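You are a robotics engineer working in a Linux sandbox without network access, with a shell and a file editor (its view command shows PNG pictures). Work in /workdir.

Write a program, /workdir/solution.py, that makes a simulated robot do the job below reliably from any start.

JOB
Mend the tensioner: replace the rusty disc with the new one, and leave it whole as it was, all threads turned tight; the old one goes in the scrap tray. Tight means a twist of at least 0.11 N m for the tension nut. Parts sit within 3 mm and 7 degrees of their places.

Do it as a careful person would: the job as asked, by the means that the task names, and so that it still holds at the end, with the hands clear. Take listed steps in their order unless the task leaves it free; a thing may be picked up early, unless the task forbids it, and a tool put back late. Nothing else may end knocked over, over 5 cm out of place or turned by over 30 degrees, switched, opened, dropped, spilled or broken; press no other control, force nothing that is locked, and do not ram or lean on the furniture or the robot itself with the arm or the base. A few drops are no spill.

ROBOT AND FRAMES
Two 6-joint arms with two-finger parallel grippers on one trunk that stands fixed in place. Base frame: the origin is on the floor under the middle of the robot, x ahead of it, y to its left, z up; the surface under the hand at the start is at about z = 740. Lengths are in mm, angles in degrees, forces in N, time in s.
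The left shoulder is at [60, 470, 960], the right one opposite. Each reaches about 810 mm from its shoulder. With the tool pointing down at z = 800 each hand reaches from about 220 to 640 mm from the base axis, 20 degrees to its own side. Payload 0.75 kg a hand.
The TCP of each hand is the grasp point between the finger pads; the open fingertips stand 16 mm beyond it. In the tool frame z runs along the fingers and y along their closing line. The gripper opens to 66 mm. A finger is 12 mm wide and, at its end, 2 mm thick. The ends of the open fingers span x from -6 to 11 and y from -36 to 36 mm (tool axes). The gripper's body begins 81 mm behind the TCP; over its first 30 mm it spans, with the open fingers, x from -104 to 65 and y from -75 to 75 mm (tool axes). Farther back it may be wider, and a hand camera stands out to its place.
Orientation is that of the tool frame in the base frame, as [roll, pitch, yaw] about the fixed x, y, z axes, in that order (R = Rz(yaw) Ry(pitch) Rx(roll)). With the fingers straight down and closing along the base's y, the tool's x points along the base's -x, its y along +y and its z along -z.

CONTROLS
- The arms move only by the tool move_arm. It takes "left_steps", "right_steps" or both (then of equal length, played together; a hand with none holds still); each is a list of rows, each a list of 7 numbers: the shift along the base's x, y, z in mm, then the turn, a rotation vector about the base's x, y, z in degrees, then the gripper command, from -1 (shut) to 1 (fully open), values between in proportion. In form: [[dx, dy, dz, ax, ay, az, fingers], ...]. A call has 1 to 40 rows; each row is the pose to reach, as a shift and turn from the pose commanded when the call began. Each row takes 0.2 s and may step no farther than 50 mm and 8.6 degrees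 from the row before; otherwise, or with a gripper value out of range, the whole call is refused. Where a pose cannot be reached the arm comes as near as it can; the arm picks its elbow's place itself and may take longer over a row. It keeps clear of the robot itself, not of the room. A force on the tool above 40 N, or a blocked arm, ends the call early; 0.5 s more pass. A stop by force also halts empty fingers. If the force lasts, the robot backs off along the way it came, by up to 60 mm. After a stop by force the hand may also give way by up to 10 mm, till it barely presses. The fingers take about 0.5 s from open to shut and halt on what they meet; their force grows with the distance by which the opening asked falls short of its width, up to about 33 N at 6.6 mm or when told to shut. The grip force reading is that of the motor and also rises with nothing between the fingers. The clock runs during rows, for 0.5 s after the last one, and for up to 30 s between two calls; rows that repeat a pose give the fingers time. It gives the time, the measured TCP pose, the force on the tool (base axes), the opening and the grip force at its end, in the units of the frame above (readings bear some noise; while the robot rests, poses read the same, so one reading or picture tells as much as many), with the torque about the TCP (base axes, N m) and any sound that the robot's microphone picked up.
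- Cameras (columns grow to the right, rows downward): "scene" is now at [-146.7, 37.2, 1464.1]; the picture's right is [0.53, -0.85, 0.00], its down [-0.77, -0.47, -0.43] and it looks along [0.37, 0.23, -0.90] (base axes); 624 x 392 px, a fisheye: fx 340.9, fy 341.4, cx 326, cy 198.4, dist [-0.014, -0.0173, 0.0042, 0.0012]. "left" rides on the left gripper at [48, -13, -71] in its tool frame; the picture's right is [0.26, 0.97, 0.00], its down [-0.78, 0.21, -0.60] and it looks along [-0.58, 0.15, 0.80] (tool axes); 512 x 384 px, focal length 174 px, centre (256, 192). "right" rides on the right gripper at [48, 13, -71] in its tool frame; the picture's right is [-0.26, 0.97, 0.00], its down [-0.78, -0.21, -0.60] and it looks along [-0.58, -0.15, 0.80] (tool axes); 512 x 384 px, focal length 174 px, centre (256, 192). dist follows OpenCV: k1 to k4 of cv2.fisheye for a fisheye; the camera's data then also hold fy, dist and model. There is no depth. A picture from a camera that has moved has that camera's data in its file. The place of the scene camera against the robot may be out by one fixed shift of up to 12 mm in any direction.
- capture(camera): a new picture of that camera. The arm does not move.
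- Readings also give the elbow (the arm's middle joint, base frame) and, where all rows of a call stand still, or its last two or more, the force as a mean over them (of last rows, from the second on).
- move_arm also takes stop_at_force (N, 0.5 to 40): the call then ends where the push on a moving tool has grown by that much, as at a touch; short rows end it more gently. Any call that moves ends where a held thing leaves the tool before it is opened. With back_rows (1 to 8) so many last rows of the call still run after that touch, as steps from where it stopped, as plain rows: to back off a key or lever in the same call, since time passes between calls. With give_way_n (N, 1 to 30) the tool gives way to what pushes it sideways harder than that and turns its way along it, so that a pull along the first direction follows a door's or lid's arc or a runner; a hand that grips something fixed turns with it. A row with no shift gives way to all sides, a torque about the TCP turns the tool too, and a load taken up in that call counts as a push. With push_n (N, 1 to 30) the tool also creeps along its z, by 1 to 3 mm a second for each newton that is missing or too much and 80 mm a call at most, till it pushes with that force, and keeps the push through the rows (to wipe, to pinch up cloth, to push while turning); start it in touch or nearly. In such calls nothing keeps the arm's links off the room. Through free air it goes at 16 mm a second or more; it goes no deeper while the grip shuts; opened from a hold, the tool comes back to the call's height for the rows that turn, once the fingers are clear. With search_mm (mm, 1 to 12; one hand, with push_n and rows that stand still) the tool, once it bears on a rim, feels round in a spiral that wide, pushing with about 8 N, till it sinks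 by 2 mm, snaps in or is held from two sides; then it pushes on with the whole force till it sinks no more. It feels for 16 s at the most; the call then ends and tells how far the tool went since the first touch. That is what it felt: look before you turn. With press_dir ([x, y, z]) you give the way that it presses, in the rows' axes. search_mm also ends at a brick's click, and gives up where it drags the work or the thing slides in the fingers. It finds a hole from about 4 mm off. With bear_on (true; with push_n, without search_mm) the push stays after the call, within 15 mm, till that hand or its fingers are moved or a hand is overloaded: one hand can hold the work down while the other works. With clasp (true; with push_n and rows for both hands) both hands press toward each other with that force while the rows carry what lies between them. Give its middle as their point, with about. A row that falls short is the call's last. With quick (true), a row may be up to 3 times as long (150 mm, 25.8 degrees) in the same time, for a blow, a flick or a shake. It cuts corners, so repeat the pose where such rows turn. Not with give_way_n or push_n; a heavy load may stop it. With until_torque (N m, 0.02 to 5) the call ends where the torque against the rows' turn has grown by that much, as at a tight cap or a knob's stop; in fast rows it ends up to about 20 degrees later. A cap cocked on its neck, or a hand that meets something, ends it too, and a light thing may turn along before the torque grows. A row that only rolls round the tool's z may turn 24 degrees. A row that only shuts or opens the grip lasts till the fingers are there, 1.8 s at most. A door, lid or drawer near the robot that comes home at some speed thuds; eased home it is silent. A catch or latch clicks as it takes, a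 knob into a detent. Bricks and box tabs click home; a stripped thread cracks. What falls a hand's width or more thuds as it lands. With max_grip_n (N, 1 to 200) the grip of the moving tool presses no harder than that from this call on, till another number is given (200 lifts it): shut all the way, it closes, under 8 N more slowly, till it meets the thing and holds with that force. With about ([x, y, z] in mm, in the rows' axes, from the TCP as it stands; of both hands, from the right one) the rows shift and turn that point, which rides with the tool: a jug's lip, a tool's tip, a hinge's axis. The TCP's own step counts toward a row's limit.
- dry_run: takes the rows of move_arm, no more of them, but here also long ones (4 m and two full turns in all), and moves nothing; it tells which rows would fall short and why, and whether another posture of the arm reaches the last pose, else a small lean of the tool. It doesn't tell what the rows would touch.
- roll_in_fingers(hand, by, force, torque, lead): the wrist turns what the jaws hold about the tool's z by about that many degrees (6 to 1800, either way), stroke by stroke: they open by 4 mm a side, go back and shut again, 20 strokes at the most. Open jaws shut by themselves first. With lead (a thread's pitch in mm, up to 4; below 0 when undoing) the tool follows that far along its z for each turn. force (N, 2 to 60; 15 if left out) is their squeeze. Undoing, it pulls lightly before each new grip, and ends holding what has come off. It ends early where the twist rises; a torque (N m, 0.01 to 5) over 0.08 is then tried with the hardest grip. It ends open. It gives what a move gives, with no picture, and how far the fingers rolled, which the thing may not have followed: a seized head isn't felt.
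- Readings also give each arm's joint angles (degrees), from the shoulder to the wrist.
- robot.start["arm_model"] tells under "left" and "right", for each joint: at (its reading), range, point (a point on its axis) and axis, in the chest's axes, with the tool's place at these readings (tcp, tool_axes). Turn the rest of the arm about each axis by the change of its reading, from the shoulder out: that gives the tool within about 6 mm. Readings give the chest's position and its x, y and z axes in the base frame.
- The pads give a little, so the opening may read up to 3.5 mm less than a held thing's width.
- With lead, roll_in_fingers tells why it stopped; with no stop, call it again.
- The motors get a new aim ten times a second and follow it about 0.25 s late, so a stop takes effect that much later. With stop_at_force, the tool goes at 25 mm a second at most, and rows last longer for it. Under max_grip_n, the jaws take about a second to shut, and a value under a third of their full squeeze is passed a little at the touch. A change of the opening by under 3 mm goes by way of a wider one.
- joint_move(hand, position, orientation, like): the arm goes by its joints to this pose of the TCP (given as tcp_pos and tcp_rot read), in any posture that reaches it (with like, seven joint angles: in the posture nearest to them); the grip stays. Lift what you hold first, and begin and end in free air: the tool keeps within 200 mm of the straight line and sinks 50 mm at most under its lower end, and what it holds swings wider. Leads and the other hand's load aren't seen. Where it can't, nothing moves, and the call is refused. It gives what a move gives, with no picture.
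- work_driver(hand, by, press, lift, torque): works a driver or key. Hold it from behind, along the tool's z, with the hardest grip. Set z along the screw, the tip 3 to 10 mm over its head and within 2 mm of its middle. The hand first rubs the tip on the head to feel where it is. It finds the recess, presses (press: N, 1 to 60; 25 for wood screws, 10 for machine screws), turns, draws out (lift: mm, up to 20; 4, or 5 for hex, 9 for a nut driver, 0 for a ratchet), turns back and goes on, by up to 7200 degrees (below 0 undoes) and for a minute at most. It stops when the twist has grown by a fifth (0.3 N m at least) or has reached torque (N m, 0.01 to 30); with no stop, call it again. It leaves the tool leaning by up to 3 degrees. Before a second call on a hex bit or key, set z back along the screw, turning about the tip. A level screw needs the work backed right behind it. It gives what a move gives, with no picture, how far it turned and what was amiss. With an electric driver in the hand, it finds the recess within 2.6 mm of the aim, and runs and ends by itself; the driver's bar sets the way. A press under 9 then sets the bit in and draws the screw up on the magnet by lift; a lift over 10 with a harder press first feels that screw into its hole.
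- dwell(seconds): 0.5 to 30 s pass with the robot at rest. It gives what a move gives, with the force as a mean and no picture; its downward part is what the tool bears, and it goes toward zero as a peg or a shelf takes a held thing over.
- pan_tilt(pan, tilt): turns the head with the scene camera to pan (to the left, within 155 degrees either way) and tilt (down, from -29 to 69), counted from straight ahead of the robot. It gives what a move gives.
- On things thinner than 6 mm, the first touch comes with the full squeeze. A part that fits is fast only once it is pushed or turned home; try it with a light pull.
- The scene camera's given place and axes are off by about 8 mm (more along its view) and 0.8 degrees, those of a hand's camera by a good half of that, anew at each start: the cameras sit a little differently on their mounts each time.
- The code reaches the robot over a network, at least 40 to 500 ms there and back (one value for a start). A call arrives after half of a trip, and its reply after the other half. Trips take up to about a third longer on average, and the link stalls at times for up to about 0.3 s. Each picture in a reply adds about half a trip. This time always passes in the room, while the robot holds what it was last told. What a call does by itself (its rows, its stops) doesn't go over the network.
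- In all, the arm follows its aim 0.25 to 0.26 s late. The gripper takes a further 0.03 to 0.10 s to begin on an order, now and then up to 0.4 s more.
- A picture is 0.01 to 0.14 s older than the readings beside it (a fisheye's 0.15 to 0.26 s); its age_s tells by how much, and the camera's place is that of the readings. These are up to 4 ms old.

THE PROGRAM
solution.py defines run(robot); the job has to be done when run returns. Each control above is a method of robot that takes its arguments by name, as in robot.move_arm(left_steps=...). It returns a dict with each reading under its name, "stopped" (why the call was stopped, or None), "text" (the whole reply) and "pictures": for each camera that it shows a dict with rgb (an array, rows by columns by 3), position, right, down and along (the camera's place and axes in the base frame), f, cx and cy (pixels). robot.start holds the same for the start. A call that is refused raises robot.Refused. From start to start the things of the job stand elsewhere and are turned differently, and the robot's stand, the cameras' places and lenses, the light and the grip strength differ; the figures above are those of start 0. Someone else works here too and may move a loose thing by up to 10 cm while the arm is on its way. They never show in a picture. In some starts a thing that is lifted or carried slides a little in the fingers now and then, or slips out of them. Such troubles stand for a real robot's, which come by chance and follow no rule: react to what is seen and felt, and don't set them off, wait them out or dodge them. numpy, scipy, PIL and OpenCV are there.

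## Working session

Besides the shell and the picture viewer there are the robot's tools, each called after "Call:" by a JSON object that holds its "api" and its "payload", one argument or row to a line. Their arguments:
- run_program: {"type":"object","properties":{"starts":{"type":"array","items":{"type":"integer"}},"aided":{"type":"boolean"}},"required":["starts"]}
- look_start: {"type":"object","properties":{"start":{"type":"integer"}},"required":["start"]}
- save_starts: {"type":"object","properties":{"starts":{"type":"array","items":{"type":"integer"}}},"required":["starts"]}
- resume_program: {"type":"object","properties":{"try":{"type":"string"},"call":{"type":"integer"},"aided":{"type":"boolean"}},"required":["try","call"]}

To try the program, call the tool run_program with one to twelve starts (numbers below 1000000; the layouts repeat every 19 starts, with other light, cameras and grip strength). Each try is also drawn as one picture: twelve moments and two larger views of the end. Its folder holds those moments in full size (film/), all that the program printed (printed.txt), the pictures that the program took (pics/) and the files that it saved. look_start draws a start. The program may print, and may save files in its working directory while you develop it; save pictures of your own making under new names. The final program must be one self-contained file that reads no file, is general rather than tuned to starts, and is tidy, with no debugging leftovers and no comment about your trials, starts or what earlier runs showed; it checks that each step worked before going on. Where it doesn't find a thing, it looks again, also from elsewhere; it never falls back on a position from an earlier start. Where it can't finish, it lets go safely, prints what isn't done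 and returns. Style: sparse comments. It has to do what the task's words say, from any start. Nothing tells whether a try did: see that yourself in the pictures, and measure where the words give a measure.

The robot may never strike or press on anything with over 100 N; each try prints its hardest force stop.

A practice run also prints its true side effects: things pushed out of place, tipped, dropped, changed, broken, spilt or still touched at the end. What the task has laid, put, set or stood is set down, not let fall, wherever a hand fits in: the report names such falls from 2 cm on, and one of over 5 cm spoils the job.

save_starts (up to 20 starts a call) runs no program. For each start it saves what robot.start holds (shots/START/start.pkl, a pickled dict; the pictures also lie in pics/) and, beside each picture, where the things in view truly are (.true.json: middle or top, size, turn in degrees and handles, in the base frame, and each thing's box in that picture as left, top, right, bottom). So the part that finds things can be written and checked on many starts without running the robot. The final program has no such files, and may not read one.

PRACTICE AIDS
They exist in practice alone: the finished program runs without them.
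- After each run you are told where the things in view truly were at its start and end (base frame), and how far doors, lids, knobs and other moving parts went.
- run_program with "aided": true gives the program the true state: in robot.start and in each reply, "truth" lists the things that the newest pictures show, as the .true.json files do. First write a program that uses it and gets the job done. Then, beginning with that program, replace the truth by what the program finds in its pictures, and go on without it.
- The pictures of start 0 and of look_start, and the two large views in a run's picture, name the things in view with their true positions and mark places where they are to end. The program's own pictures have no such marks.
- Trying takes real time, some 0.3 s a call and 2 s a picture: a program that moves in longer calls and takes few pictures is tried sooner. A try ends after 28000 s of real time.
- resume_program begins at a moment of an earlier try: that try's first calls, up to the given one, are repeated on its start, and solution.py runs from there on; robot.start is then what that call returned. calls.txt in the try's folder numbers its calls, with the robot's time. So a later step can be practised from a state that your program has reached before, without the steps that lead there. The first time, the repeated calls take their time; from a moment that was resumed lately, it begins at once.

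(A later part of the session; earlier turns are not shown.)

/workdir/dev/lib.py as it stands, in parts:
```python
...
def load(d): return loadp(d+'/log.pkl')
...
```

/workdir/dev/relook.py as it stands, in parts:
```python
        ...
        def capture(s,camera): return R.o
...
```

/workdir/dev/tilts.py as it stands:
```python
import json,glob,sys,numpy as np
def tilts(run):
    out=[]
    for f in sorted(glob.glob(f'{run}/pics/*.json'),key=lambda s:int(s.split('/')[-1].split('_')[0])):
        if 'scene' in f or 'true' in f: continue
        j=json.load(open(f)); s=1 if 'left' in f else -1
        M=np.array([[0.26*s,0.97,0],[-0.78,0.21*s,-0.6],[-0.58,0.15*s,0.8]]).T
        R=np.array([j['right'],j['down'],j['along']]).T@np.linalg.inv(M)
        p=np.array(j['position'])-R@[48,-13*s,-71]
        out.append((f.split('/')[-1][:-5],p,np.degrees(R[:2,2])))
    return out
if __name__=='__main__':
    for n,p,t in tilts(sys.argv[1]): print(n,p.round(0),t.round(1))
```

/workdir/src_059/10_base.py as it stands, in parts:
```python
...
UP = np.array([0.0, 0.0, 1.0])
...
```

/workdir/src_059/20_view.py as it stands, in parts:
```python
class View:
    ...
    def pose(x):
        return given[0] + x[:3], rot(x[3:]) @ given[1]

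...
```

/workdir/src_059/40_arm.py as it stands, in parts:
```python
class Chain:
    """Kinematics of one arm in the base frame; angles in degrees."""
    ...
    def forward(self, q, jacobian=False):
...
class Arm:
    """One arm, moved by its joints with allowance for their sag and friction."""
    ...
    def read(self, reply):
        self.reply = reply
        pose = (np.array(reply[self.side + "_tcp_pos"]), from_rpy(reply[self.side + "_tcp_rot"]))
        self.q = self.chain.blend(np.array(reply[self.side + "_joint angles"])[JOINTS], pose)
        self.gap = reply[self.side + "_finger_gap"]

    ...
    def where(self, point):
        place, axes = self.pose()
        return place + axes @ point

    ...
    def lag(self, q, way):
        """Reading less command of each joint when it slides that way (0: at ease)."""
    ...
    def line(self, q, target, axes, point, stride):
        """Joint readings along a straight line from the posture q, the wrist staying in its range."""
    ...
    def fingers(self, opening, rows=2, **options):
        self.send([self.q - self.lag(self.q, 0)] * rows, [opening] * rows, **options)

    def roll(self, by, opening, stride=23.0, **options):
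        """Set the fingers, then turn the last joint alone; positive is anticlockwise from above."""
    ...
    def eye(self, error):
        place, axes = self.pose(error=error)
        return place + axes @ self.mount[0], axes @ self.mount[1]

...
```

```bash
cd /workdir && python3 dev/tilts.py runs/059_start808 | head -26; python3 - <<'E'
import cv2,numpy as np,glob
fs=sorted(glob.glob('runs/059_start808/pics/*_right.png'))[2:22]
ims=[]
for f in fs:
    im=cv2.imread(f)[0:384,64:448].copy()
    im=cv2.resize(im,(320,320))
    cv2.putText(im,f.split('/')[-1][:3],(5,20),0,0.7,(0,255,255),2)
    ims.append(im)
cv2.imwrite('/tmp/m.png',np.vstack([np.hstack(ims[i:i+5]) for i in range(0,20,5)]))
E
```

```text
000_left [ 266.  117. 1078.] [-0.3  0.8]
000_right [ 271. -102. 1068.] [-0.3 -0.9]
008_right [ 310. -151.  951.] [0.5 0.1]
011_right [305. -26. 926.] [ 1.5 -2.8]
016_right [345. -14. 876.] [ 1.2 -3. ]
022_right [342. -13. 849.] [ 0.7 -2.7]
027_right [343. -13. 850.] [ 0.9 -2.6]
032_right [343. -13. 853.] [ 0.9 -2.8]
038_right [343. -13. 851.] [ 0.7 -3.3]
043_right [344. -13. 851.] [ 1.  -3.2]
048_right [343. -13. 851.] [ 1.  -3.1]
053_right [343. -13. 850.] [ 1.1 -3. ]
061_right [343. -15. 853.] [ 1.3 -3.4]
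070_right [327.  -1. 865.] [ 1.3 -0.8]
078_right [342. -17. 888.] [ 1.8 -2.4]
080_right [341. -17. 945.] [ 1.9 -2.4]
083_right [340. -48. 885.] [ 1.5 -2.9]
086_right [342. -47. 878.] [ 1.6 -3. ]
094_right [342. -46. 855.] [ 0.8 -2.6]
101_right [342. -46. 855.] [ 0.7 -2.9]
110_right [342. -45. 862.] [ 1.6 -2. ]
112_right [342. -45. 862.] [ 1.6 -2. ]
114_right [293.  60. 832.] [ 2.1 -2.2]
122_right [286.  52. 801.] [ 1.9 -2. ]
126_right [343. -42. 868.] [ 1.3 -3.1]
133_right [344. -44. 876.] [ 1.5 -3.2]
```

View /tmp/m.png

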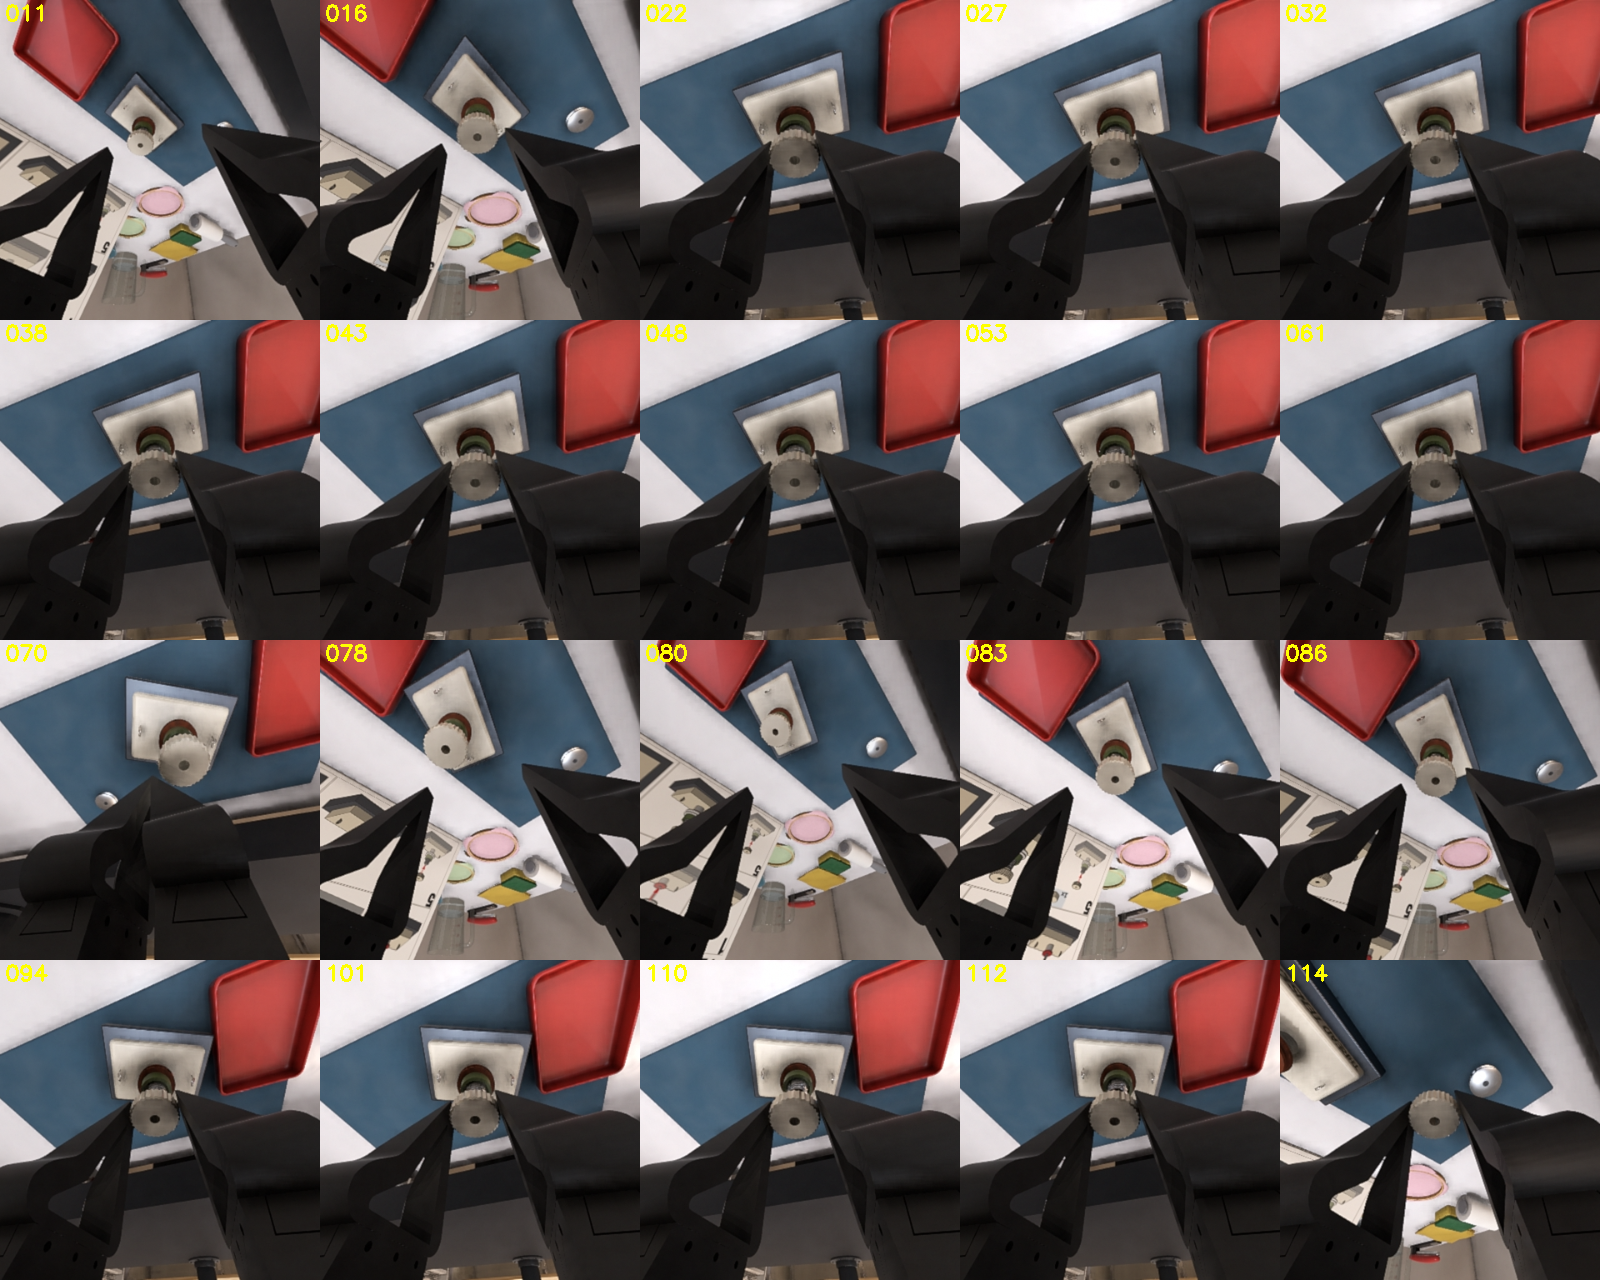

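```bash
cd /workdir && sed -n 44,299p src/40_arm.py; ls dev
```

```text
class Arm:
    """One arm, moved by its joints with allowance for their sag and friction."""

    def __init__(self, robot, side):
        self.robot, self.side = robot, side
        self.sign = 1 if side == "left" else -1
        self.chain = Chain(robot.start["arm_model"][side], np.round(robot.start["chest position"]))
        self.spin = np.sign(self.chain.axes[5] @ self.chain.tool[1][:, 2])
        self.kit = (np.zeros(3), np.eye(3))
        self.error = np.zeros(12)  # joint offsets, a shift of the whole arm, the block's x, y and yaw
        self.doubt = np.diag(np.array([1.5, 0.6, 0.6, 3, 2.5, 3, 12, 12, 3, 1, 1, 1]) ** 2.0)
        self.trim = np.zeros((2, 6))
        self.cast = np.ones(3)
        self.opening = OPEN
        self.command = self.looked_from = None
        self.read(robot.start)
        place, axes = self.chain.forward(self.q)
        view = View(robot.start["pictures"][side])
        self.given_mount = (axes.T @ (view.pose[0] - place), axes.T @ view.pose[1])
        self.mount = fit_mount(view, self.given_mount)

    def read(self, reply):
        self.reply = reply
        pose = (np.array(reply[self.side + "_tcp_pos"]), from_rpy(reply[self.side + "_tcp_rot"]))
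        self.q = self.chain.blend(np.array(reply[self.side + "_joint angles"])[JOINTS], pose)
        self.gap = reply[self.side + "_finger_gap"]

    def twist(self):
        """The torque that resists a clockwise turn of the tool, with the joint's friction."""
        return -from_rpy(self.reply[self.side + "_tcp_rot"])[:, 2] @ self.reply[self.side + "_moment"]

    def pose(self, q=None, error=None):
        """The tool's true pose in the kit frame."""
        error = self.error if error is None else error
        place, axes = self.chain.forward((self.q if q is None else q) + error[:6])
        return (place + error[6:9] - self.kit[0]) @ self.kit[1], self.kit[1].T @ axes

    def where(self, point):
        place, axes = self.pose()
        return place + axes @ point

    def shoulder(self):
        return (self.chain.shoulder + self.error[6:9] - self.kit[0]) @ self.kit[1]

    def distance(self, spot):
        """Level distance from the shoulder to a spot."""
        return norm(np.asarray(spot)[..., :2] - self.shoulder()[:2])

    def heading(self, spot):
        way = spot[:2] - self.shoulder()[:2]
        return np.degrees(np.arctan2(way[1], way[0]))

    def within_reach(self, target, axes, point, elbow):
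        """These tool axes, leaning outward as far as it takes to keep the elbow bent."""
        way = target - self.shoulder()
        outward = np.cross(unit(way * [1, 1, 0]), UP)
        limit = self.chain.span * np.cos(np.radians(elbow - 11.3) / 2)
        hand = axes @ (point + self.chain.hand * UP)
        if norm(way - hand) < limit:
            return axes
        lean = 0
        for step in 32 / 2 ** np.arange(10):
            lean += step * (norm(way - rot(outward * (lean + step)) @ hand) > limit)
        return rot(outward * lean) @ axes

    def joints_for(self, target, axes, point, near):
        """Joint readings that put a point of the tool at the target."""
        axes = self.kit[1] @ self.within_reach(target, axes, point, np.interp(target[2], (860, 930), (38, 45)))
        place = self.kit[0] + self.kit[1] @ target - self.error[6:9] - axes @ point
        return self.chain.inverse((place, axes), near + self.error[:6]) - self.error[:6]

    def reaches(self, target, axes, point):
        q = self.joints_for(target, axes, point, self.q * [1, 1, 1, 0, 1, 0])
        return q[2] > 35 and (q > self.chain.ranges[:, 0] + 3).all() and (q < self.chain.ranges[:, 1] - 3).all()

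    def lag(self, q, way):
        """Reading less command of each joint when it slides that way (0: at ease)."""
        lever = norm((self.chain.forward(q)[0] - self.chain.shoulder)[:2])
        sag = np.array([0, 0.003 * lever, 0.35, 0, 0, 0])
        friction = np.array([0.13, 0.0023 * lever, 0.45, 0.15, 0.22, 0.13])
        sag += self.trim.mean(0)
        friction += (self.trim[0] - self.trim[1]) / 2
        return sag - way * friction

    def jump(self, pose):
        """Go to a base-frame pose by the joints, which also fixes what is commanded."""
        angles = Rotation.from_matrix(pose[1]).as_euler("xyz", degrees=True)
        self.read(self.robot.joint_move(hand=self.side, position=pose[0].tolist(), orientation=angles.tolist(),
                                        like=np.insert(self.q, 2, 0.0).tolist()))
        self.command = None if self.reply["stopped"] else pose

    def send(self, commands, openings=None, **options):
        """Play joint commands as rows; False if the call was cut short."""
        if self.command is None:
            self.resume()
        rows = []
        for i, q in enumerate(commands):
            pose = self.chain.forward(q)
            opening = self.opening if openings is None else openings[i]
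            rows.append(np.r_[pose[0] - self.command[0], rotvec(pose[1] @ self.command[1].T),
                              np.clip(2 * opening / OPEN - 1, -1, 1)])
        lead = 1 + int(max(norm(rows[0][:3]) / 45, norm(rows[0][3:6]) / 8))
        rows = [np.r_[rows[0][:6] * i / lead, rows[0][6]] for i in range(1, lead)] + rows
        self.read(self.robot.move_arm(**{self.side + "_steps": np.array(rows).tolist()}, **options))
        self.opening = opening
        self.command = None if self.reply["stopped"] or "out of reach" in self.reply["text"] else pose
        return self.command is not None

    def resume(self):
        for _ in range(3):
            self.jump(self.chain.forward(self.q - self.lag(self.q, 0)))
            if self.command is not None:
                return
        raise Trouble(f"the {self.side} arm is blocked")

    def follow(self, path, learn=True):
        """Take the joints through a list of readings and leave them at ease."""
        path = np.vstack([self.q, path])
        steps = np.diff(path, axis=0)
        busy = np.abs(path - path[0]).max(0) > [0.02, 0.04, 0.1, 0.05, 0.05, 0.2]
        ways = np.sign(steps) * busy
        commands = [path[0] - self.lag(path[0], 0.8 * ways[0])]
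        commands += [q - self.lag(q, way) for q, way in zip(path[1:], ways)]
        commands += [commands[-1], path[-1] - self.lag(path[-1], 0)]
        if not all(self.send(commands[i:i + 36]) for i in range(0, len(commands), 36)):
            return False
        if learn and (np.abs(self.q - path[-1])[2:5] > [1.8, 0.55, 1.5]).any():
            self.command = None  # more than friction: the commanded pose is not the one on record
        elif learn:
            slid = (path[-1] - path[max(0, len(path) - 5)]) * ways[-1] > 0.25
            miss = np.clip(self.q - path[-1], -0.4, 0.4)
            self.trim[(ways[-1] > 0).astype(int), range(6)] += 0.35 * miss * slid
            self.trim = np.clip(self.trim, -0.8, 0.8)
        return True

    def line(self, q, target, axes, point, stride):
        """Joint readings along a straight line from the posture q, the wrist staying in its range."""
        place, start = self.pose(q)
        place = place + start @ point
        swung = rot(np.degrees(np.cross(start[:, 2], axes[:, 2]))) @ start
        spin = rotvec(swung.T @ axes)[2]
        sweep = (self.heading(target) - self.heading(place) + 180) % 360 - 180
        spin -= 360 * round((self.spin * q[5] + spin + sweep) / 360)
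        swing = rotvec(axes @ (start @ rot(spin * UP)).T)
        count = int(max(1, np.ceil(norm(target - place) / stride), np.ceil((norm(swing) + abs(spin)) / 6)))
        path = []
        for share in np.arange(1, count + 1) / count:
            turned = rot(share * swing) @ start @ rot(share * spin * UP)
            q = self.joints_for(place + share * (target - place), turned, point, q)
            path.append(q)
        return path

    def move(self, target, axes, point, stride=20.0, learn=True):
        """Carry a point of the tool along a straight line to the target."""
        return self.follow(self.line(self.q, target, axes, point, stride), learn)

    def nudge(self, target, point, level_only, extra):
        """A small correction of position by the joints that do it most cleanly.

        A joint that sticks is owed an extra push, which is given back for the next nudge.
        """
        error = target - self.where(point)
        joints = [0, 4] if level_only else [0, 4, 1]
        jac = np.zeros((3, 6))
        for j in joints:
            place, axes = self.pose(self.q + 0.1 * np.eye(6)[j])
            jac[:, j] = (place + axes @ point - self.where(point)) / 0.1
        before, step = self.q, np.zeros(6)
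        step[joints] = np.linalg.solve(jac[:len(joints), joints], error[:len(joints)])
        extra = extra * (extra * step > 0)
        self.follow([before + np.clip(step + extra, -1.5, 1.5)], learn=False)
        return np.clip(extra + 0.5 * step, -0.25, 0.25) * ((self.q - before) * step < 0.25 * step ** 2)

    def settle(self, target, axes, point, across, along):
        """Move there and correct until the point is within these level and upright bounds, which slowly widen."""
        for allowed in (1.5, 4.5, 4.5):
            if norm(target - self.where(point)) > 4 or norm(rotvec(axes @ self.pose()[1].T)) > allowed:
                self.move(target, axes, point)
        extra, pointing = 0, self.pose()[1][:, 2]
        for leeway in np.linspace(1, 2, 16):
            error = (target - self.where(point)) / leeway
            if crept := angle_between(pointing, self.pose()[1][:, 2]) > 2:
                self.resume()
            elif norm(error[:2]) < across and abs(error[2]) < along:
                return True
            if crept or self.q[2] < 36:
                self.move(target, axes, point)
                pointing = self.pose()[1][:, 2]
            else:
                extra = self.nudge(target, point, abs(error[2]) < 0.8 * along, extra)
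        return False

    def fingers(self, opening, rows=2, **options):
        self.send([self.q - self.lag(self.q, 0)] * rows, [opening] * rows, **options)

    def roll(self, by, opening, stride=23.0, **options):
        """Set the fingers, then turn the last joint alone; positive is anticlockwise from above."""
        count = int(np.ceil(abs(by) / stride))
        spin = -self.spin * np.eye(6)[5]
        rest = self.q - self.lag(self.q, 0)
        commands = [rest] * (1 if opening == self.opening else 3 if opening else 5)
        commands += [rest + spin * by * (i + 1) / count for i in range(count)]
        before = self.q
        self.send(commands, [opening] * len(commands), **options)
        return (self.q - before) @ spin

    def look(self):
        """A hand picture in the kit frame; its edges correct the arm's calibration."""
        view = View(self.robot.capture(camera=self.side)["pictures"][self.side])
        view.balance(self.cast)
        self.mount = self.mount or fit_mount(view, self.given_mount)
        if self.mount is None:
            return None
        if self.looked_from is None:
            starts = [np.r_[np.zeros(6), x, y, 0, self.error[9:]] for x in (0, -20, 20) for y in (0, -20, 20)]
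            fits = [self.match(view, start, (24, 16, 10, 6, 3, 2)) for start in starts]
        else:
            way = 3 + np.abs(self.q - self.looked_from)[:5].sum() + 0.05 * abs(self.q - self.looked_from)[5]
            self.doubt += np.diag(np.repeat([0, 0.01 * way, 0.03 * way, 1.5], 3) ** 2)
            fits = [self.match(view, self.error, reaches) for reaches in ((10, 6, 3, 2), (18, 10, 6, 3, 2))]
        agreeing, on_plate, error, doubt = max(fits, key=lambda fit: fit[0] + 6 * (fit is fits[0]))
        if agreeing >= (85 if self.looked_from is None else 20):
            self.error, self.doubt, self.looked_from = error, doubt, self.q
        if self.looked_from is None:
            return None
        view.pose, view.tool, view.shows_plate = self.eye(self.error), self.pose(), on_plate >= 15
        for finger in finger_points(self.gap, (0, 60)).reshape(2, -1, 3):
            view.hide(view.tool[0] + finger @ view.tool[1].T)
        cast = colour_cast(view)
        view.balance(cast)
        self.cast *= cast
        return view

    def eye(self, error):
        place, axes = self.pose(error=error)
        return place + axes @ self.mount[0], axes @ self.mount[1]

    def match(self, view, error, reaches):
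        def misfit(error):
            eye = self.eye(error)
            return np.r_[view.misfit(*board, eye), view.misfit(*plate, seen_from(eye, error[9:]))]

        information = np.linalg.inv(self.doubt)
        for reach in reaches:
            board = box_edges(view, self.eye(error), reach, BOARD_BOX, board_edge)
            plate = box_edges(view, seen_from(self.eye(error), error[9:]), reach, PLATE_BOX, plate_edge)
            error, total = robust_fit(misfit, error, self.error, information, reach / 5, 0.4 + reach / 8, 3)
        agree = np.abs(misfit(error)) < 0.5
        return agree.sum(), agree[len(board[0]):] @ norm(plate[2]), error, np.linalg.inv(total)

    def post(self, height):
        return np.r_[self.error[9:11], height]


an1.py
base0.py
blk.py
board.py
build.sh
cal005.pkl
cands.py
contact.py
d.sh
desync.py
drop.py
e1.py
e2.py
e3.py
e4.py
e5.py
e6.py
e7.py
ed.py
edge.pkl
edge.py
ends.py
exp_pi.py
exp_sync.py
feat.py
final_022.py
fing.py
gain.py
geo.py
geo2.py
geo3.py
harness.py
kin.py
kit.py
lib.py
light.py
m.sh
mkset.py
modelfit.py
mont.py
moved.py
ov.py
platecol.py
relook.py
relook_sum.py
s.sh
set.pkl
strokes.py
sum.sh
thand.py
tilts.py
tkit.py
tneg.py
trims.py
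tsearch.py
tset.py
tw.py
vis0.py
```

```bash
cd /workdir
cat > solution.py <<'E'
def run(robot):
    s = robot.start
    print("\n".join(l for l in s["text"].split("\n") if not l.startswith(("left", "chest", "head"))))
    robot.capture(camera="right")
E
```

```text
(no output)
```

Call:
{"api": "resume_program", "payload": {
  "try": "059_start808",
  "call": 47
}}

```text
start 808: the program ran to its end; ended at 120 s after 1 calls; force stops 0; side effects: none; picture: runs/060_start808/film.png
truly, at the start (base frame, mm): disc middle [260.0, 109.0, 753.0], turned 82.0 degrees; spring cup middle [340.0, -10.0, 814.0], turned -90.0 degrees; tension nut middle [340.0, -10.0, 843.0], turned -90.0 degrees; rusty disc middle [340.0, -10.0, 803.0], turned -90.0 degrees; scrap top [340.0, -145.0, 752.0], turned -90.0 degrees; tensioner block middle [340.0, -10.0, 795.0], turned -90.0 degrees; scrap tray middle [340.0, -145.0, 759.0], turned -90.0 degrees; service board middle [310.0, -10.0, 744.0], turned -90.0 degrees; embroidery hoop middle [504.0, 189.0, 744.0], turned -20.0 degrees; tensioner leaflet middle [630.0, -85.0, 873.0], turned -90.0 degrees
truly, at the end (base frame, mm): disc middle [260.0, 109.0, 753.0], turned 82.0 degrees; spring cup middle [336.0, -20.0, 814.0], turned -113.0 degrees; tension spring middle [336.0, -20.0, 826.0], turned -113.0 degrees; tension nut middle [336.0, -20.0, 848.0], turned 135.0 degrees; rusty disc middle [336.0, -20.0, 803.0], turned -113.0 degrees; scrap top [340.0, -145.0, 752.0], turned -90.0 degrees; tensioner block middle [336.0, -20.0, 795.0], turned -113.0 degrees; service board middle [310.0, -10.0, 744.0], turned -90.0 degrees; scrap tray middle [340.0, -145.0, 759.0], turned -90.0 degrees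; embroidery hoop middle [504.0, 189.0, 744.0], turned -20.0 degrees; lint roller middle [460.0, 410.0, 766.0], turned -85.0 degrees; tensioner leaflet middle [630.0, -85.0, 873.0], turned -90.0 degrees; sponge middle [550.0, 360.0, 756.0]; embroidery hoop middle [673.0, 202.0, 744.0], turned 40.0 degrees; folded fabric middle [670.0, 440.0, 748.0], turned -87.0 degrees
time: 119.2
right_tcp_pos: [341.8, -12.9, 853.8]
right_tcp_rot: [179.9, 3.0, 121.1]
right_force: [5.7, 10.4, -0.7]
right_moment: [-0.33, 0.05, -0.01]
right_finger_gap: 44.7
right_gripper_force: 0.0
right_joint angles: [59.4, 44.3, 0.0, 61.1, -2.8, 75.9, 118.9]
right_elbow: [188.5, -251.4, 1135.3]
right joints allow a turn about the tool's z of: [50.0, -290.0]
```

Call:
{"api": "resume_program", "payload": {
  "try": "059_start808",
  "call": 48
}}

```text
start 808: the program ran to its end; ended at 125 s after 1 calls; force stops 0; side effects: tn nut is still touched; picture: runs/061_start808/film.png
truly, at the start (base frame, mm): disc middle [260.0, 109.0, 753.0], turned 82.0 degrees; spring cup middle [340.0, -10.0, 814.0], turned -90.0 degrees; tension nut middle [340.0, -10.0, 843.0], turned -90.0 degrees; rusty disc middle [340.0, -10.0, 803.0], turned -90.0 degrees; scrap top [340.0, -145.0, 752.0], turned -90.0 degrees; tensioner block middle [340.0, -10.0, 795.0], turned -90.0 degrees; scrap tray middle [340.0, -145.0, 759.0], turned -90.0 degrees; service board middle [310.0, -10.0, 744.0], turned -90.0 degrees; embroidery hoop middle [504.0, 189.0, 744.0], turned -20.0 degrees; tensioner leaflet middle [630.0, -85.0, 873.0], turned -90.0 degrees
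truly, at the end (base frame, mm): disc middle [260.0, 109.0, 753.0], turned 82.0 degrees; spring cup middle [343.0, -22.0, 818.0], turned -113.0 degrees; tension nut middle [346.0, -24.0, 850.0], turned -100.0 degrees; rusty disc middle [342.0, -22.0, 807.0], turned -113.0 degrees; scrap top [340.0, -145.0, 752.0], turned -90.0 degrees; tensioner block middle [341.0, -22.0, 799.0], turned -113.0 degrees; service board middle [310.0, -10.0, 744.0], turned -90.0 degrees; scrap tray middle [340.0, -145.0, 759.0], turned -90.0 degrees; embroidery hoop middle [504.0, 189.0, 744.0], turned -20.0 degrees; lint roller middle [460.0, 410.0, 766.0], turned -85.0 degrees; tensioner leaflet middle [630.0, -85.0, 873.0], turned -90.0 degrees; sponge middle [550.0, 360.0, 756.0]; embroidery hoop middle [673.0, 202.0, 744.0], turned 40.0 degrees; folded fabric middle [670.0, 440.0, 748.0], turned -87.0 degrees
time: 124.1
right_tcp_pos: [333.3, -5.0, 860.0]
right_tcp_rot: [178.7, -1.5, 1.4]
right_force: [3.8, 16.0, 3.4]
right_moment: [-0.38, 0.14, -0.01]
right_finger_gap: 0.3
right_gripper_force: 8.6
right_joint angles: [60.3, 43.7, 0.0, 61.1, -2.1, 75.6, -120.6]
right_elbow: [183.5, -251.4, 1138.3]
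right joints allow a turn about the tool's z of: [290.0, -50.0]
```

Call:
{"api": "resume_program", "payload": {
  "try": "059_start808",
  "call": 49
}}

```text
start 808: the program ran to its end; ended at 126 s after 1 calls; force stops 0; side effects: tn nut is still touched; picture: runs/062_start808/film.png
truly, at the start (base frame, mm): disc middle [260.0, 109.0, 753.0], turned 82.0 degrees; spring cup middle [340.0, -10.0, 814.0], turned -90.0 degrees; tension nut middle [340.0, -10.0, 843.0], turned -90.0 degrees; rusty disc middle [340.0, -10.0, 803.0], turned -90.0 degrees; scrap top [340.0, -145.0, 752.0], turned -90.0 degrees; tensioner block middle [340.0, -10.0, 795.0], turned -90.0 degrees; scrap tray middle [340.0, -145.0, 759.0], turned -90.0 degrees; service board middle [310.0, -10.0, 744.0], turned -90.0 degrees; embroidery hoop middle [504.0, 189.0, 744.0], turned -20.0 degrees; tensioner leaflet middle [630.0, -85.0, 873.0], turned -90.0 degrees
truly, at the end (base frame, mm): disc middle [260.0, 109.0, 753.0], turned 82.0 degrees; spring cup middle [337.0, -20.0, 814.0], turned -113.0 degrees; tension nut middle [337.0, -20.0, 847.0], turned -106.0 degrees; rusty disc middle [337.0, -20.0, 803.0], turned -113.0 degrees; scrap top [340.0, -145.0, 752.0], turned -90.0 degrees; tensioner block middle [337.0, -20.0, 795.0], turned -113.0 degrees; service board middle [310.0, -10.0, 744.0], turned -90.0 degrees; scrap tray middle [340.0, -145.0, 759.0], turned -90.0 degrees; embroidery hoop middle [504.0, 189.0, 744.0], turned -20.0 degrees; lint roller middle [460.0, 410.0, 766.0], turned -85.0 degrees; tensioner leaflet middle [630.0, -85.0, 873.0], turned -90.0 degrees; sponge middle [550.0, 360.0, 756.0]; embroidery hoop middle [673.0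, 202.0, 744.0], turned 40.0 degrees; folded fabric middle [670.0, 440.0, 748.0], turned -87.0 degrees
time: 125.4
right_tcp_pos: [327.3, -1.4, 859.8]
right_tcp_rot: [178.9, -1.3, 1.9]
right_force: [3.4, 10.4, 0.0]
right_moment: [-0.29, 0.28, 0.01]
right_finger_gap: 0.3
right_gripper_force: 8.6
right_joint angles: [60.9, 43.6, 0.0, 61.1, -1.7, 75.5, -120.6]
right_elbow: [181.5, -249.4, 1138.3]
right joints allow a turn about the tool's z of: [290.0, -50.0]
```

Call:
{"api": "resume_program", "payload": {
  "try": "059_start808",
  "call": 43
}}

```text
start 808: the program ran to its end; ended at 112 s after 1 calls; force stops 0; side effects: tn nut is still touched; picture: runs/063_start808/film.png
truly, at the start (base frame, mm): disc middle [260.0, 109.0, 753.0], turned 82.0 degrees; spring cup middle [340.0, -10.0, 814.0], turned -90.0 degrees; tension nut middle [340.0, -10.0, 843.0], turned -90.0 degrees; rusty disc middle [340.0, -10.0, 803.0], turned -90.0 degrees; scrap top [340.0, -145.0, 752.0], turned -90.0 degrees; tensioner block middle [340.0, -10.0, 795.0], turned -90.0 degrees; scrap tray middle [340.0, -145.0, 759.0], turned -90.0 degrees; service board middle [310.0, -10.0, 744.0], turned -90.0 degrees; embroidery hoop middle [504.0, 189.0, 744.0], turned -20.0 degrees; tensioner leaflet middle [630.0, -85.0, 873.0], turned -90.0 degrees
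truly, at the end (base frame, mm): disc middle [260.0, 109.0, 753.0], turned 82.0 degrees; spring cup middle [340.0, -11.0, 815.0], turned -89.0 degrees; tension spring middle [340.0, -11.0, 827.0], turned -89.0 degrees; tension nut middle [340.0, -11.0, 849.0], turned 23.0 degrees; rusty disc middle [340.0, -11.0, 804.0], turned -89.0 degrees; scrap top [340.0, -145.0, 752.0], turned -90.0 degrees; tensioner block middle [340.0, -10.0, 796.0], turned -89.0 degrees; service board middle [310.0, -10.0, 744.0], turned -90.0 degrees; scrap tray middle [340.0, -145.0, 759.0], turned -90.0 degrees; embroidery hoop middle [504.0, 189.0, 744.0], turned -20.0 degrees; tensioner leaflet middle [630.0, -85.0, 873.0], turned -90.0 degrees; lint roller middle [460.0, 410.0, 766.0], turned -85.0 degrees; sponge middle [550.0, 360.0, 756.0]; embroidery hoop middle [673.0, 202.0, 744.0], turned 40.0 degrees; folded fabric middle [670.0, 440.0, 748.0], turned -87.0 degrees
time: 111.2
right_tcp_pos: [343.3, -14.3, 853.6]
right_tcp_rot: [176.2, -1.2, 0.0]
right_force: [7.6, 10.6, -5.4]
right_moment: [-0.62, 0.27, 0.03]
right_finger_gap: 30.7
right_gripper_force: 8.3
right_joint angles: [59.2, 45.3, 0.0, 59.3, -3.1, 78.0, -120.1]
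right_elbow: [189.5, -249.4, 1131.3]
right joints allow a turn about the tool's z of: [290.0, -50.0]
```

Call:
{"api": "resume_program", "payload": {
  "try": "059_start808",
  "call": 45
}}

```text
start 808: the program ran to its end; ended at 117 s after 1 calls; force stops 0; side effects: tn nut is still touched; picture: runs/064_start808/film.png
truly, at the start (base frame, mm): disc middle [260.0, 109.0, 753.0], turned 82.0 degrees; spring cup middle [340.0, -10.0, 814.0], turned -90.0 degrees; tension nut middle [340.0, -10.0, 843.0], turned -90.0 degrees; rusty disc middle [340.0, -10.0, 803.0], turned -90.0 degrees; scrap top [340.0, -145.0, 752.0], turned -90.0 degrees; tensioner block middle [340.0, -10.0, 795.0], turned -90.0 degrees; scrap tray middle [340.0, -145.0, 759.0], turned -90.0 degrees; service board middle [310.0, -10.0, 744.0], turned -90.0 degrees; embroidery hoop middle [504.0, 189.0, 744.0], turned -20.0 degrees; tensioner leaflet middle [630.0, -85.0, 873.0], turned -90.0 degrees
truly, at the end (base frame, mm): disc middle [260.0, 109.0, 753.0], turned 82.0 degrees; spring cup middle [336.0, -20.0, 814.0], turned -113.0 degrees; tension spring middle [336.0, -20.0, 826.0], turned -113.0 degrees; tension nut middle [336.0, -20.0, 848.0], turned 135.0 degrees; rusty disc middle [336.0, -20.0, 803.0], turned -113.0 degrees; scrap top [340.0, -145.0, 752.0], turned -90.0 degrees; tensioner block middle [336.0, -20.0, 795.0], turned -113.0 degrees; service board middle [310.0, -10.0, 744.0], turned -90.0 degrees; scrap tray middle [340.0, -145.0, 759.0], turned -90.0 degrees; embroidery hoop middle [504.0, 189.0, 744.0], turned -20.0 degrees; tensioner leaflet middle [630.0, -85.0, 873.0], turned -90.0 degrees; lint roller middle [460.0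, 410.0, 766.0], turned -85.0 degrees; sponge middle [550.0, 360.0, 756.0]; embroidery hoop middle [673.0, 202.0, 744.0], turned 40.0 degrees; folded fabric middle [670.0, 440.0, 748.0], turned -87.0 degrees
time: 115.8
right_tcp_pos: [344.1, -16.3, 850.9]
right_tcp_rot: [-179.1, 4.3, 120.3]
right_force: [-4.7, -10.0, -7.3]
right_moment: [0.3, -0.34, 0.11]
right_finger_gap: 44.6
right_gripper_force: 0.0
right_joint angles: [59.2, 45.3, 0.0, 59.8, -3.4, 77.7, 119.7]
right_elbow: [190.5, -249.4, 1131.3]
right joints allow a turn about the tool's z of: [50.0, -290.0]
```

Call:
{"api": "resume_program", "payload": {
  "try": "059_start808",
  "call": 42
}}

```text
start 808: the program ran to its end; ended at 110 s after 1 calls; force stops 0; side effects: tn nut is still touched; picture: runs/065_start808/film.png
truly, at the start (base frame, mm): disc middle [260.0, 109.0, 753.0], turned 82.0 degrees; spring cup middle [340.0, -10.0, 814.0], turned -90.0 degrees; tension nut middle [340.0, -10.0, 843.0], turned -90.0 degrees; rusty disc middle [340.0, -10.0, 803.0], turned -90.0 degrees; scrap top [340.0, -145.0, 752.0], turned -90.0 degrees; tensioner block middle [340.0, -10.0, 795.0], turned -90.0 degrees; scrap tray middle [340.0, -145.0, 759.0], turned -90.0 degrees; service board middle [310.0, -10.0, 744.0], turned -90.0 degrees; embroidery hoop middle [504.0, 189.0, 744.0], turned -20.0 degrees; tensioner leaflet middle [630.0, -85.0, 873.0], turned -90.0 degrees
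truly, at the end (base frame, mm): disc middle [260.0, 109.0, 753.0], turned 82.0 degrees; spring cup middle [340.0, -10.0, 814.0], turned -90.0 degrees; tension spring middle [340.0, -10.0, 826.0], turned -90.0 degrees; tension nut middle [340.0, -10.0, 848.0], turned 23.0 degrees; rusty disc middle [340.0, -10.0, 803.0], turned -90.0 degrees; scrap top [340.0, -145.0, 752.0], turned -90.0 degrees; tensioner block middle [340.0, -10.0, 795.0], turned -90.0 degrees; service board middle [310.0, -10.0, 744.0], turned -90.0 degrees; scrap tray middle [340.0, -145.0, 759.0], turned -90.0 degrees; embroidery hoop middle [504.0, 189.0, 744.0], turned -20.0 degrees; tensioner leaflet middle [630.0, -85.0, 873.0], turned -90.0 degrees; lint roller middle [460.0, 410.0, 766.0], turned -85.0 degrees; sponge middle [550.0, 360.0, 756.0]; embroidery hoop middle [673.0, 202.0, 744.0], turned 40.0 degrees; folded fabric middle [670.0, 440.0, 748.0], turned -87.0 degrees
time: 108.9
right_tcp_pos: [344.0, -12.3, 852.0]
right_tcp_rot: [176.9, -1.4, 0.0]
right_force: [0.4, -0.2, 0.1]
right_moment: [0.27, -0.09, 0.02]
right_finger_gap: 31.1
right_gripper_force: 9.6
right_joint angles: [59.2, 45.3, 0.0, 59.6, -2.9, 77.0, -120.1]
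right_elbow: [190.5, -249.4, 1131.3]
right joints allow a turn about the tool's z of: [290.0, -50.0]
```

```bash
cd /workdir && sed -n 21,46p src/50_job.py; ls runs/064_start808/film runs/064_start808/pics; python3 - <<'E'
import cv2,numpy as np,glob
ims=[]
for r in ('063','064','060'):
    f=sorted(glob.glob(f'runs/{r}_start808/pics/*_right.png'))[-1]
    im=cv2.imread(f)[60:300,130:370].copy()
    im=cv2.resize(im,(560,560),interpolation=cv2.INTER_CUBIC)
    im=np.clip((im/255.)**0.6*255,0,255).astype(np.uint8)
    cv2.putText(im,r,(5,20),0,0.7,(0,255,255),2)
    ims.append(im)
cv2.imwrite('/tmp/m.png',np.hstack(ims))
E
```

```text
class Job:
    SLIDING_GRIP, LIGHT_GRIP, FIRM_GRIP, FULL_GRIP = 8, 11, 24, 200
    TIGHT, TWIST_NOISE = 0.125, 0.03
    FREE_RUN = 1750  # degrees that the nut surely turns between its seat and the thread's end
    MOST_SHIFT, STRAYED = 28, 42

    def __init__(self, robot):
        self.robot = robot
        self.arms = [Arm(robot, side) for side in ("left", "right")]
        disc = (17, 10, 803, np.array([3, 0, 12.8]), (17.2, -1.8, 4.4), (3.3, 5.6))
        self.rusty = Part("rusty disc", *disc, ("rust",), 22)
        self.disc = Part("new disc", *disc, ("grey",), 22, on_post=False)
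        self.cup = Part("spring cup", 13, 11, 813.8, np.array([3, 0, 13.3]), (13, -4, 6.8), (3.2, 4.5),
                        ("green",), 15)
        self.spring = Part("tension spring", 8.5, 18, 826, np.array([3.2, 0, 14.3]), (8.1, -7, 8.9), (6.9, 9.1),
                           ("grey", "blue"), 12)
        self.nut = Part("tension nut", 16, 16, 843, np.array([0.7, 0, 7.5]), (15.8, -1, 8.1), (3.2, 9.1),
                        ("grey",), 7)
        self.parts = [self.rusty, self.disc, self.cup, self.spring, self.nut]
        self.arm = self.worker = self.wanted = self.tray = None
        self.held = self.held_point = self.held_axis = self.held_view = None
        self.upright = self.lean = self.square = None
        self.wound, self.drag, self.twist = 0, [0.06], None

    # Room to move

runs/064_start808/film:
00_109s.png
01_109s.png
02_109s.png
03_116s.png
04_116s.png
05_116s.png
06_116s.png
07_116s.png
08_116s.png
09_117s.png
10_117s.png
11_117s.png

runs/064_start808/pics:
066_right.json
066_right.png
```

View /tmp/m.png

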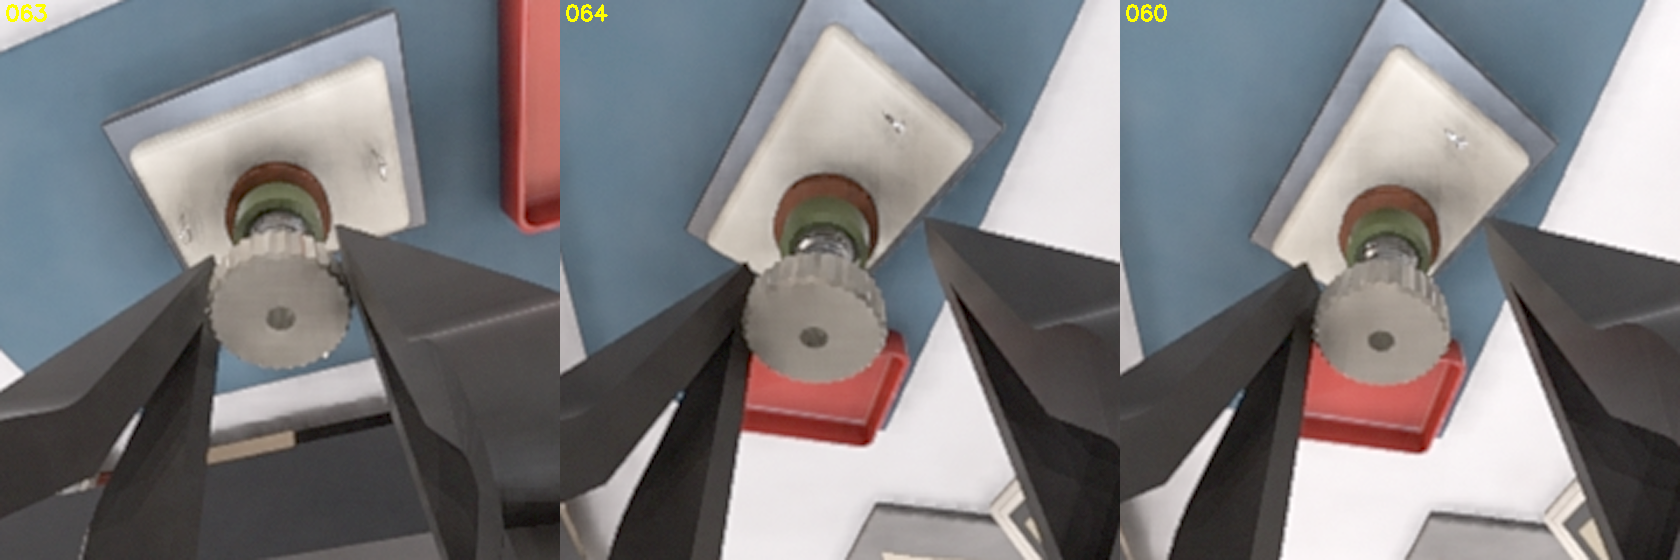

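```bash
cd /workdir && cat dev/build.sh; cat > dev/exp808.py <<'E'
def run(robot):
    s = dict(robot.start)
    arm = Arm.__new__(Arm)
    arm.robot, arm.side, arm.sign = robot, "right", -1
    arm.chain = Chain(s["arm_model"]["right"], np.array([0, 0, 960.]))
    arm.spin = np.sign(arm.chain.axes[5] @ arm.chain.tool[1][:, 2])
    arm.kit = (np.zeros(3), np.eye(3)); arm.error = np.zeros(12); arm.trim = np.zeros((2, 6)); arm.opening = 0
    arm.read({"right_tcp_pos": [344.0, -12.3, 852.0], "right_tcp_rot": [176.9, -1.4, 0.0], "right_finger_gap": 31,
              "right_joint angles": [59.2, 45.3, 0.0, 59.6, -2.9, 77.0, -120.1]})
    hold = np.array([0.7, 0, 7.5])
    q = arm.line(arm.q, arm.where(hold) + 7 * UP, arm.pose()[1], hold, 2)[-1]
    arm.command = arm.chain.forward(q - arm.lag(q, 0))
    arm.read({"right_tcp_pos": [343.3, -14.3, 853.6], "right_tcp_rot": [176.2, -1.2, 0.0], "right_finger_gap": 31,
              "right_joint angles": [59.2, 45.3, 0.0, 59.3, -3.1, 78.0, -120.1]})

    def show(tag):
        r = robot.capture(camera="right")
        t = {x["name"]: x for x in r["truth"]}
        print(tag, arm.reply["right_tcp_pos"], arm.reply["right_tcp_rot"], arm.gap, [(np.round(t[n]["middle"]).tolist(), t[n].get("turn")) for n in ("tension nut", "tensioner block") if n in t])
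    arm.fingers(44, 1)
    show("open")
    for i in range(3):
        arm.roll(-80, 44)
        show("roll")
E
cat src/10_base.py src/20_view.py src/30_parts.py src/40_arm.py dev/exp808.py > solution.py; grep -n "truth" dev/harness.py | head -5; python3 -c "
import json,glob
print(str(json.load(open(glob.glob('shots/300/*/*.true.json')[0])))[:500])"
```

```text
#!/bin/bash
cd /workdir
if [ "$1" = final ]; then cat src/*.py > solution.py
else cat src/*.py dev/harness.py "$@" > solution.py
cat >> solution.py <<'X'

_run=run
def run(robot):
    _run(_Log(robot))
X
echo "_RESUME='$RESUME'.split()" >> solution.py
fi
python3 -m py_compile solution.py
5:_T={'t':0,'n':0,'truth':{},'pic':0}
15:        for t in o.get('truth') or []: _T['truth'][t['name']]=t
33:    t=_T['truth'].get(n); b=_T['truth'].get('service board')
44:        v.n=_T['n']; _pk.dump(dict(v.__dict__,rgb=v.rgb.astype(np.uint8),side=self.side,mount=self.mount,held=(lambda j:j and j.held and (j.held.name,j.held_point,j.held_axis))(_T.get('job')),block=self.error[9:].copy(),truth={k:tr(k) for k in ('disc','rusty disc','spring cup','tension spring','tension nut','scrap tray','tensioner block')}),_vf); _vf.flush()
57:    return 'no truth' if t is None else f"err {(place-t[0]).round(1)} tilt {angle_between(axis,UP):.0f}/{t[2]}"
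{'time_s': 0.0, 'things': [{'name': 'disc', 'centre': [413.0, 147.0, 752.0], 'size': [34.0, 34.0, 10.0], 'yaw': -38.0, 'tilt': 31, 'foot_top_z': [736.0, 769.0], 'box': [237, 298, 251, 307]}, {'name': 'spring cup', 'centre': [340.0, 40.0, 814.0], 'size': [26.0, 26.0, 12.0], 'yaw': -90.0, 'tilt': 0, 'foot_top_z': [808.0, 819.0]}, {'name': 'tension spring', 'centre': [340.0, 40.0, 826.0], 'size': [17.0, 17.0, 18.0], 'yaw': -90.0, 'tilt': 0, 'foot_top_z': [817.0, 835.0]}, {'name': 'tension nut', 'ce
```

```bash
cd /workdir && sed -i 's/t\[n\]\["middle"\]/t[n]["centre"]/; s/t\[n\].get("turn")/t[n].get("yaw")/' dev/exp808.py && sed -i 's/^    s = dict(robot.start)/    s = dict(robot.start); print([k for k in s])/' dev/exp808.py && cat src/10_base.py src/20_view.py src/30_parts.py src/40_arm.py dev/exp808.py > solution.py
```

```text
(no output)
```

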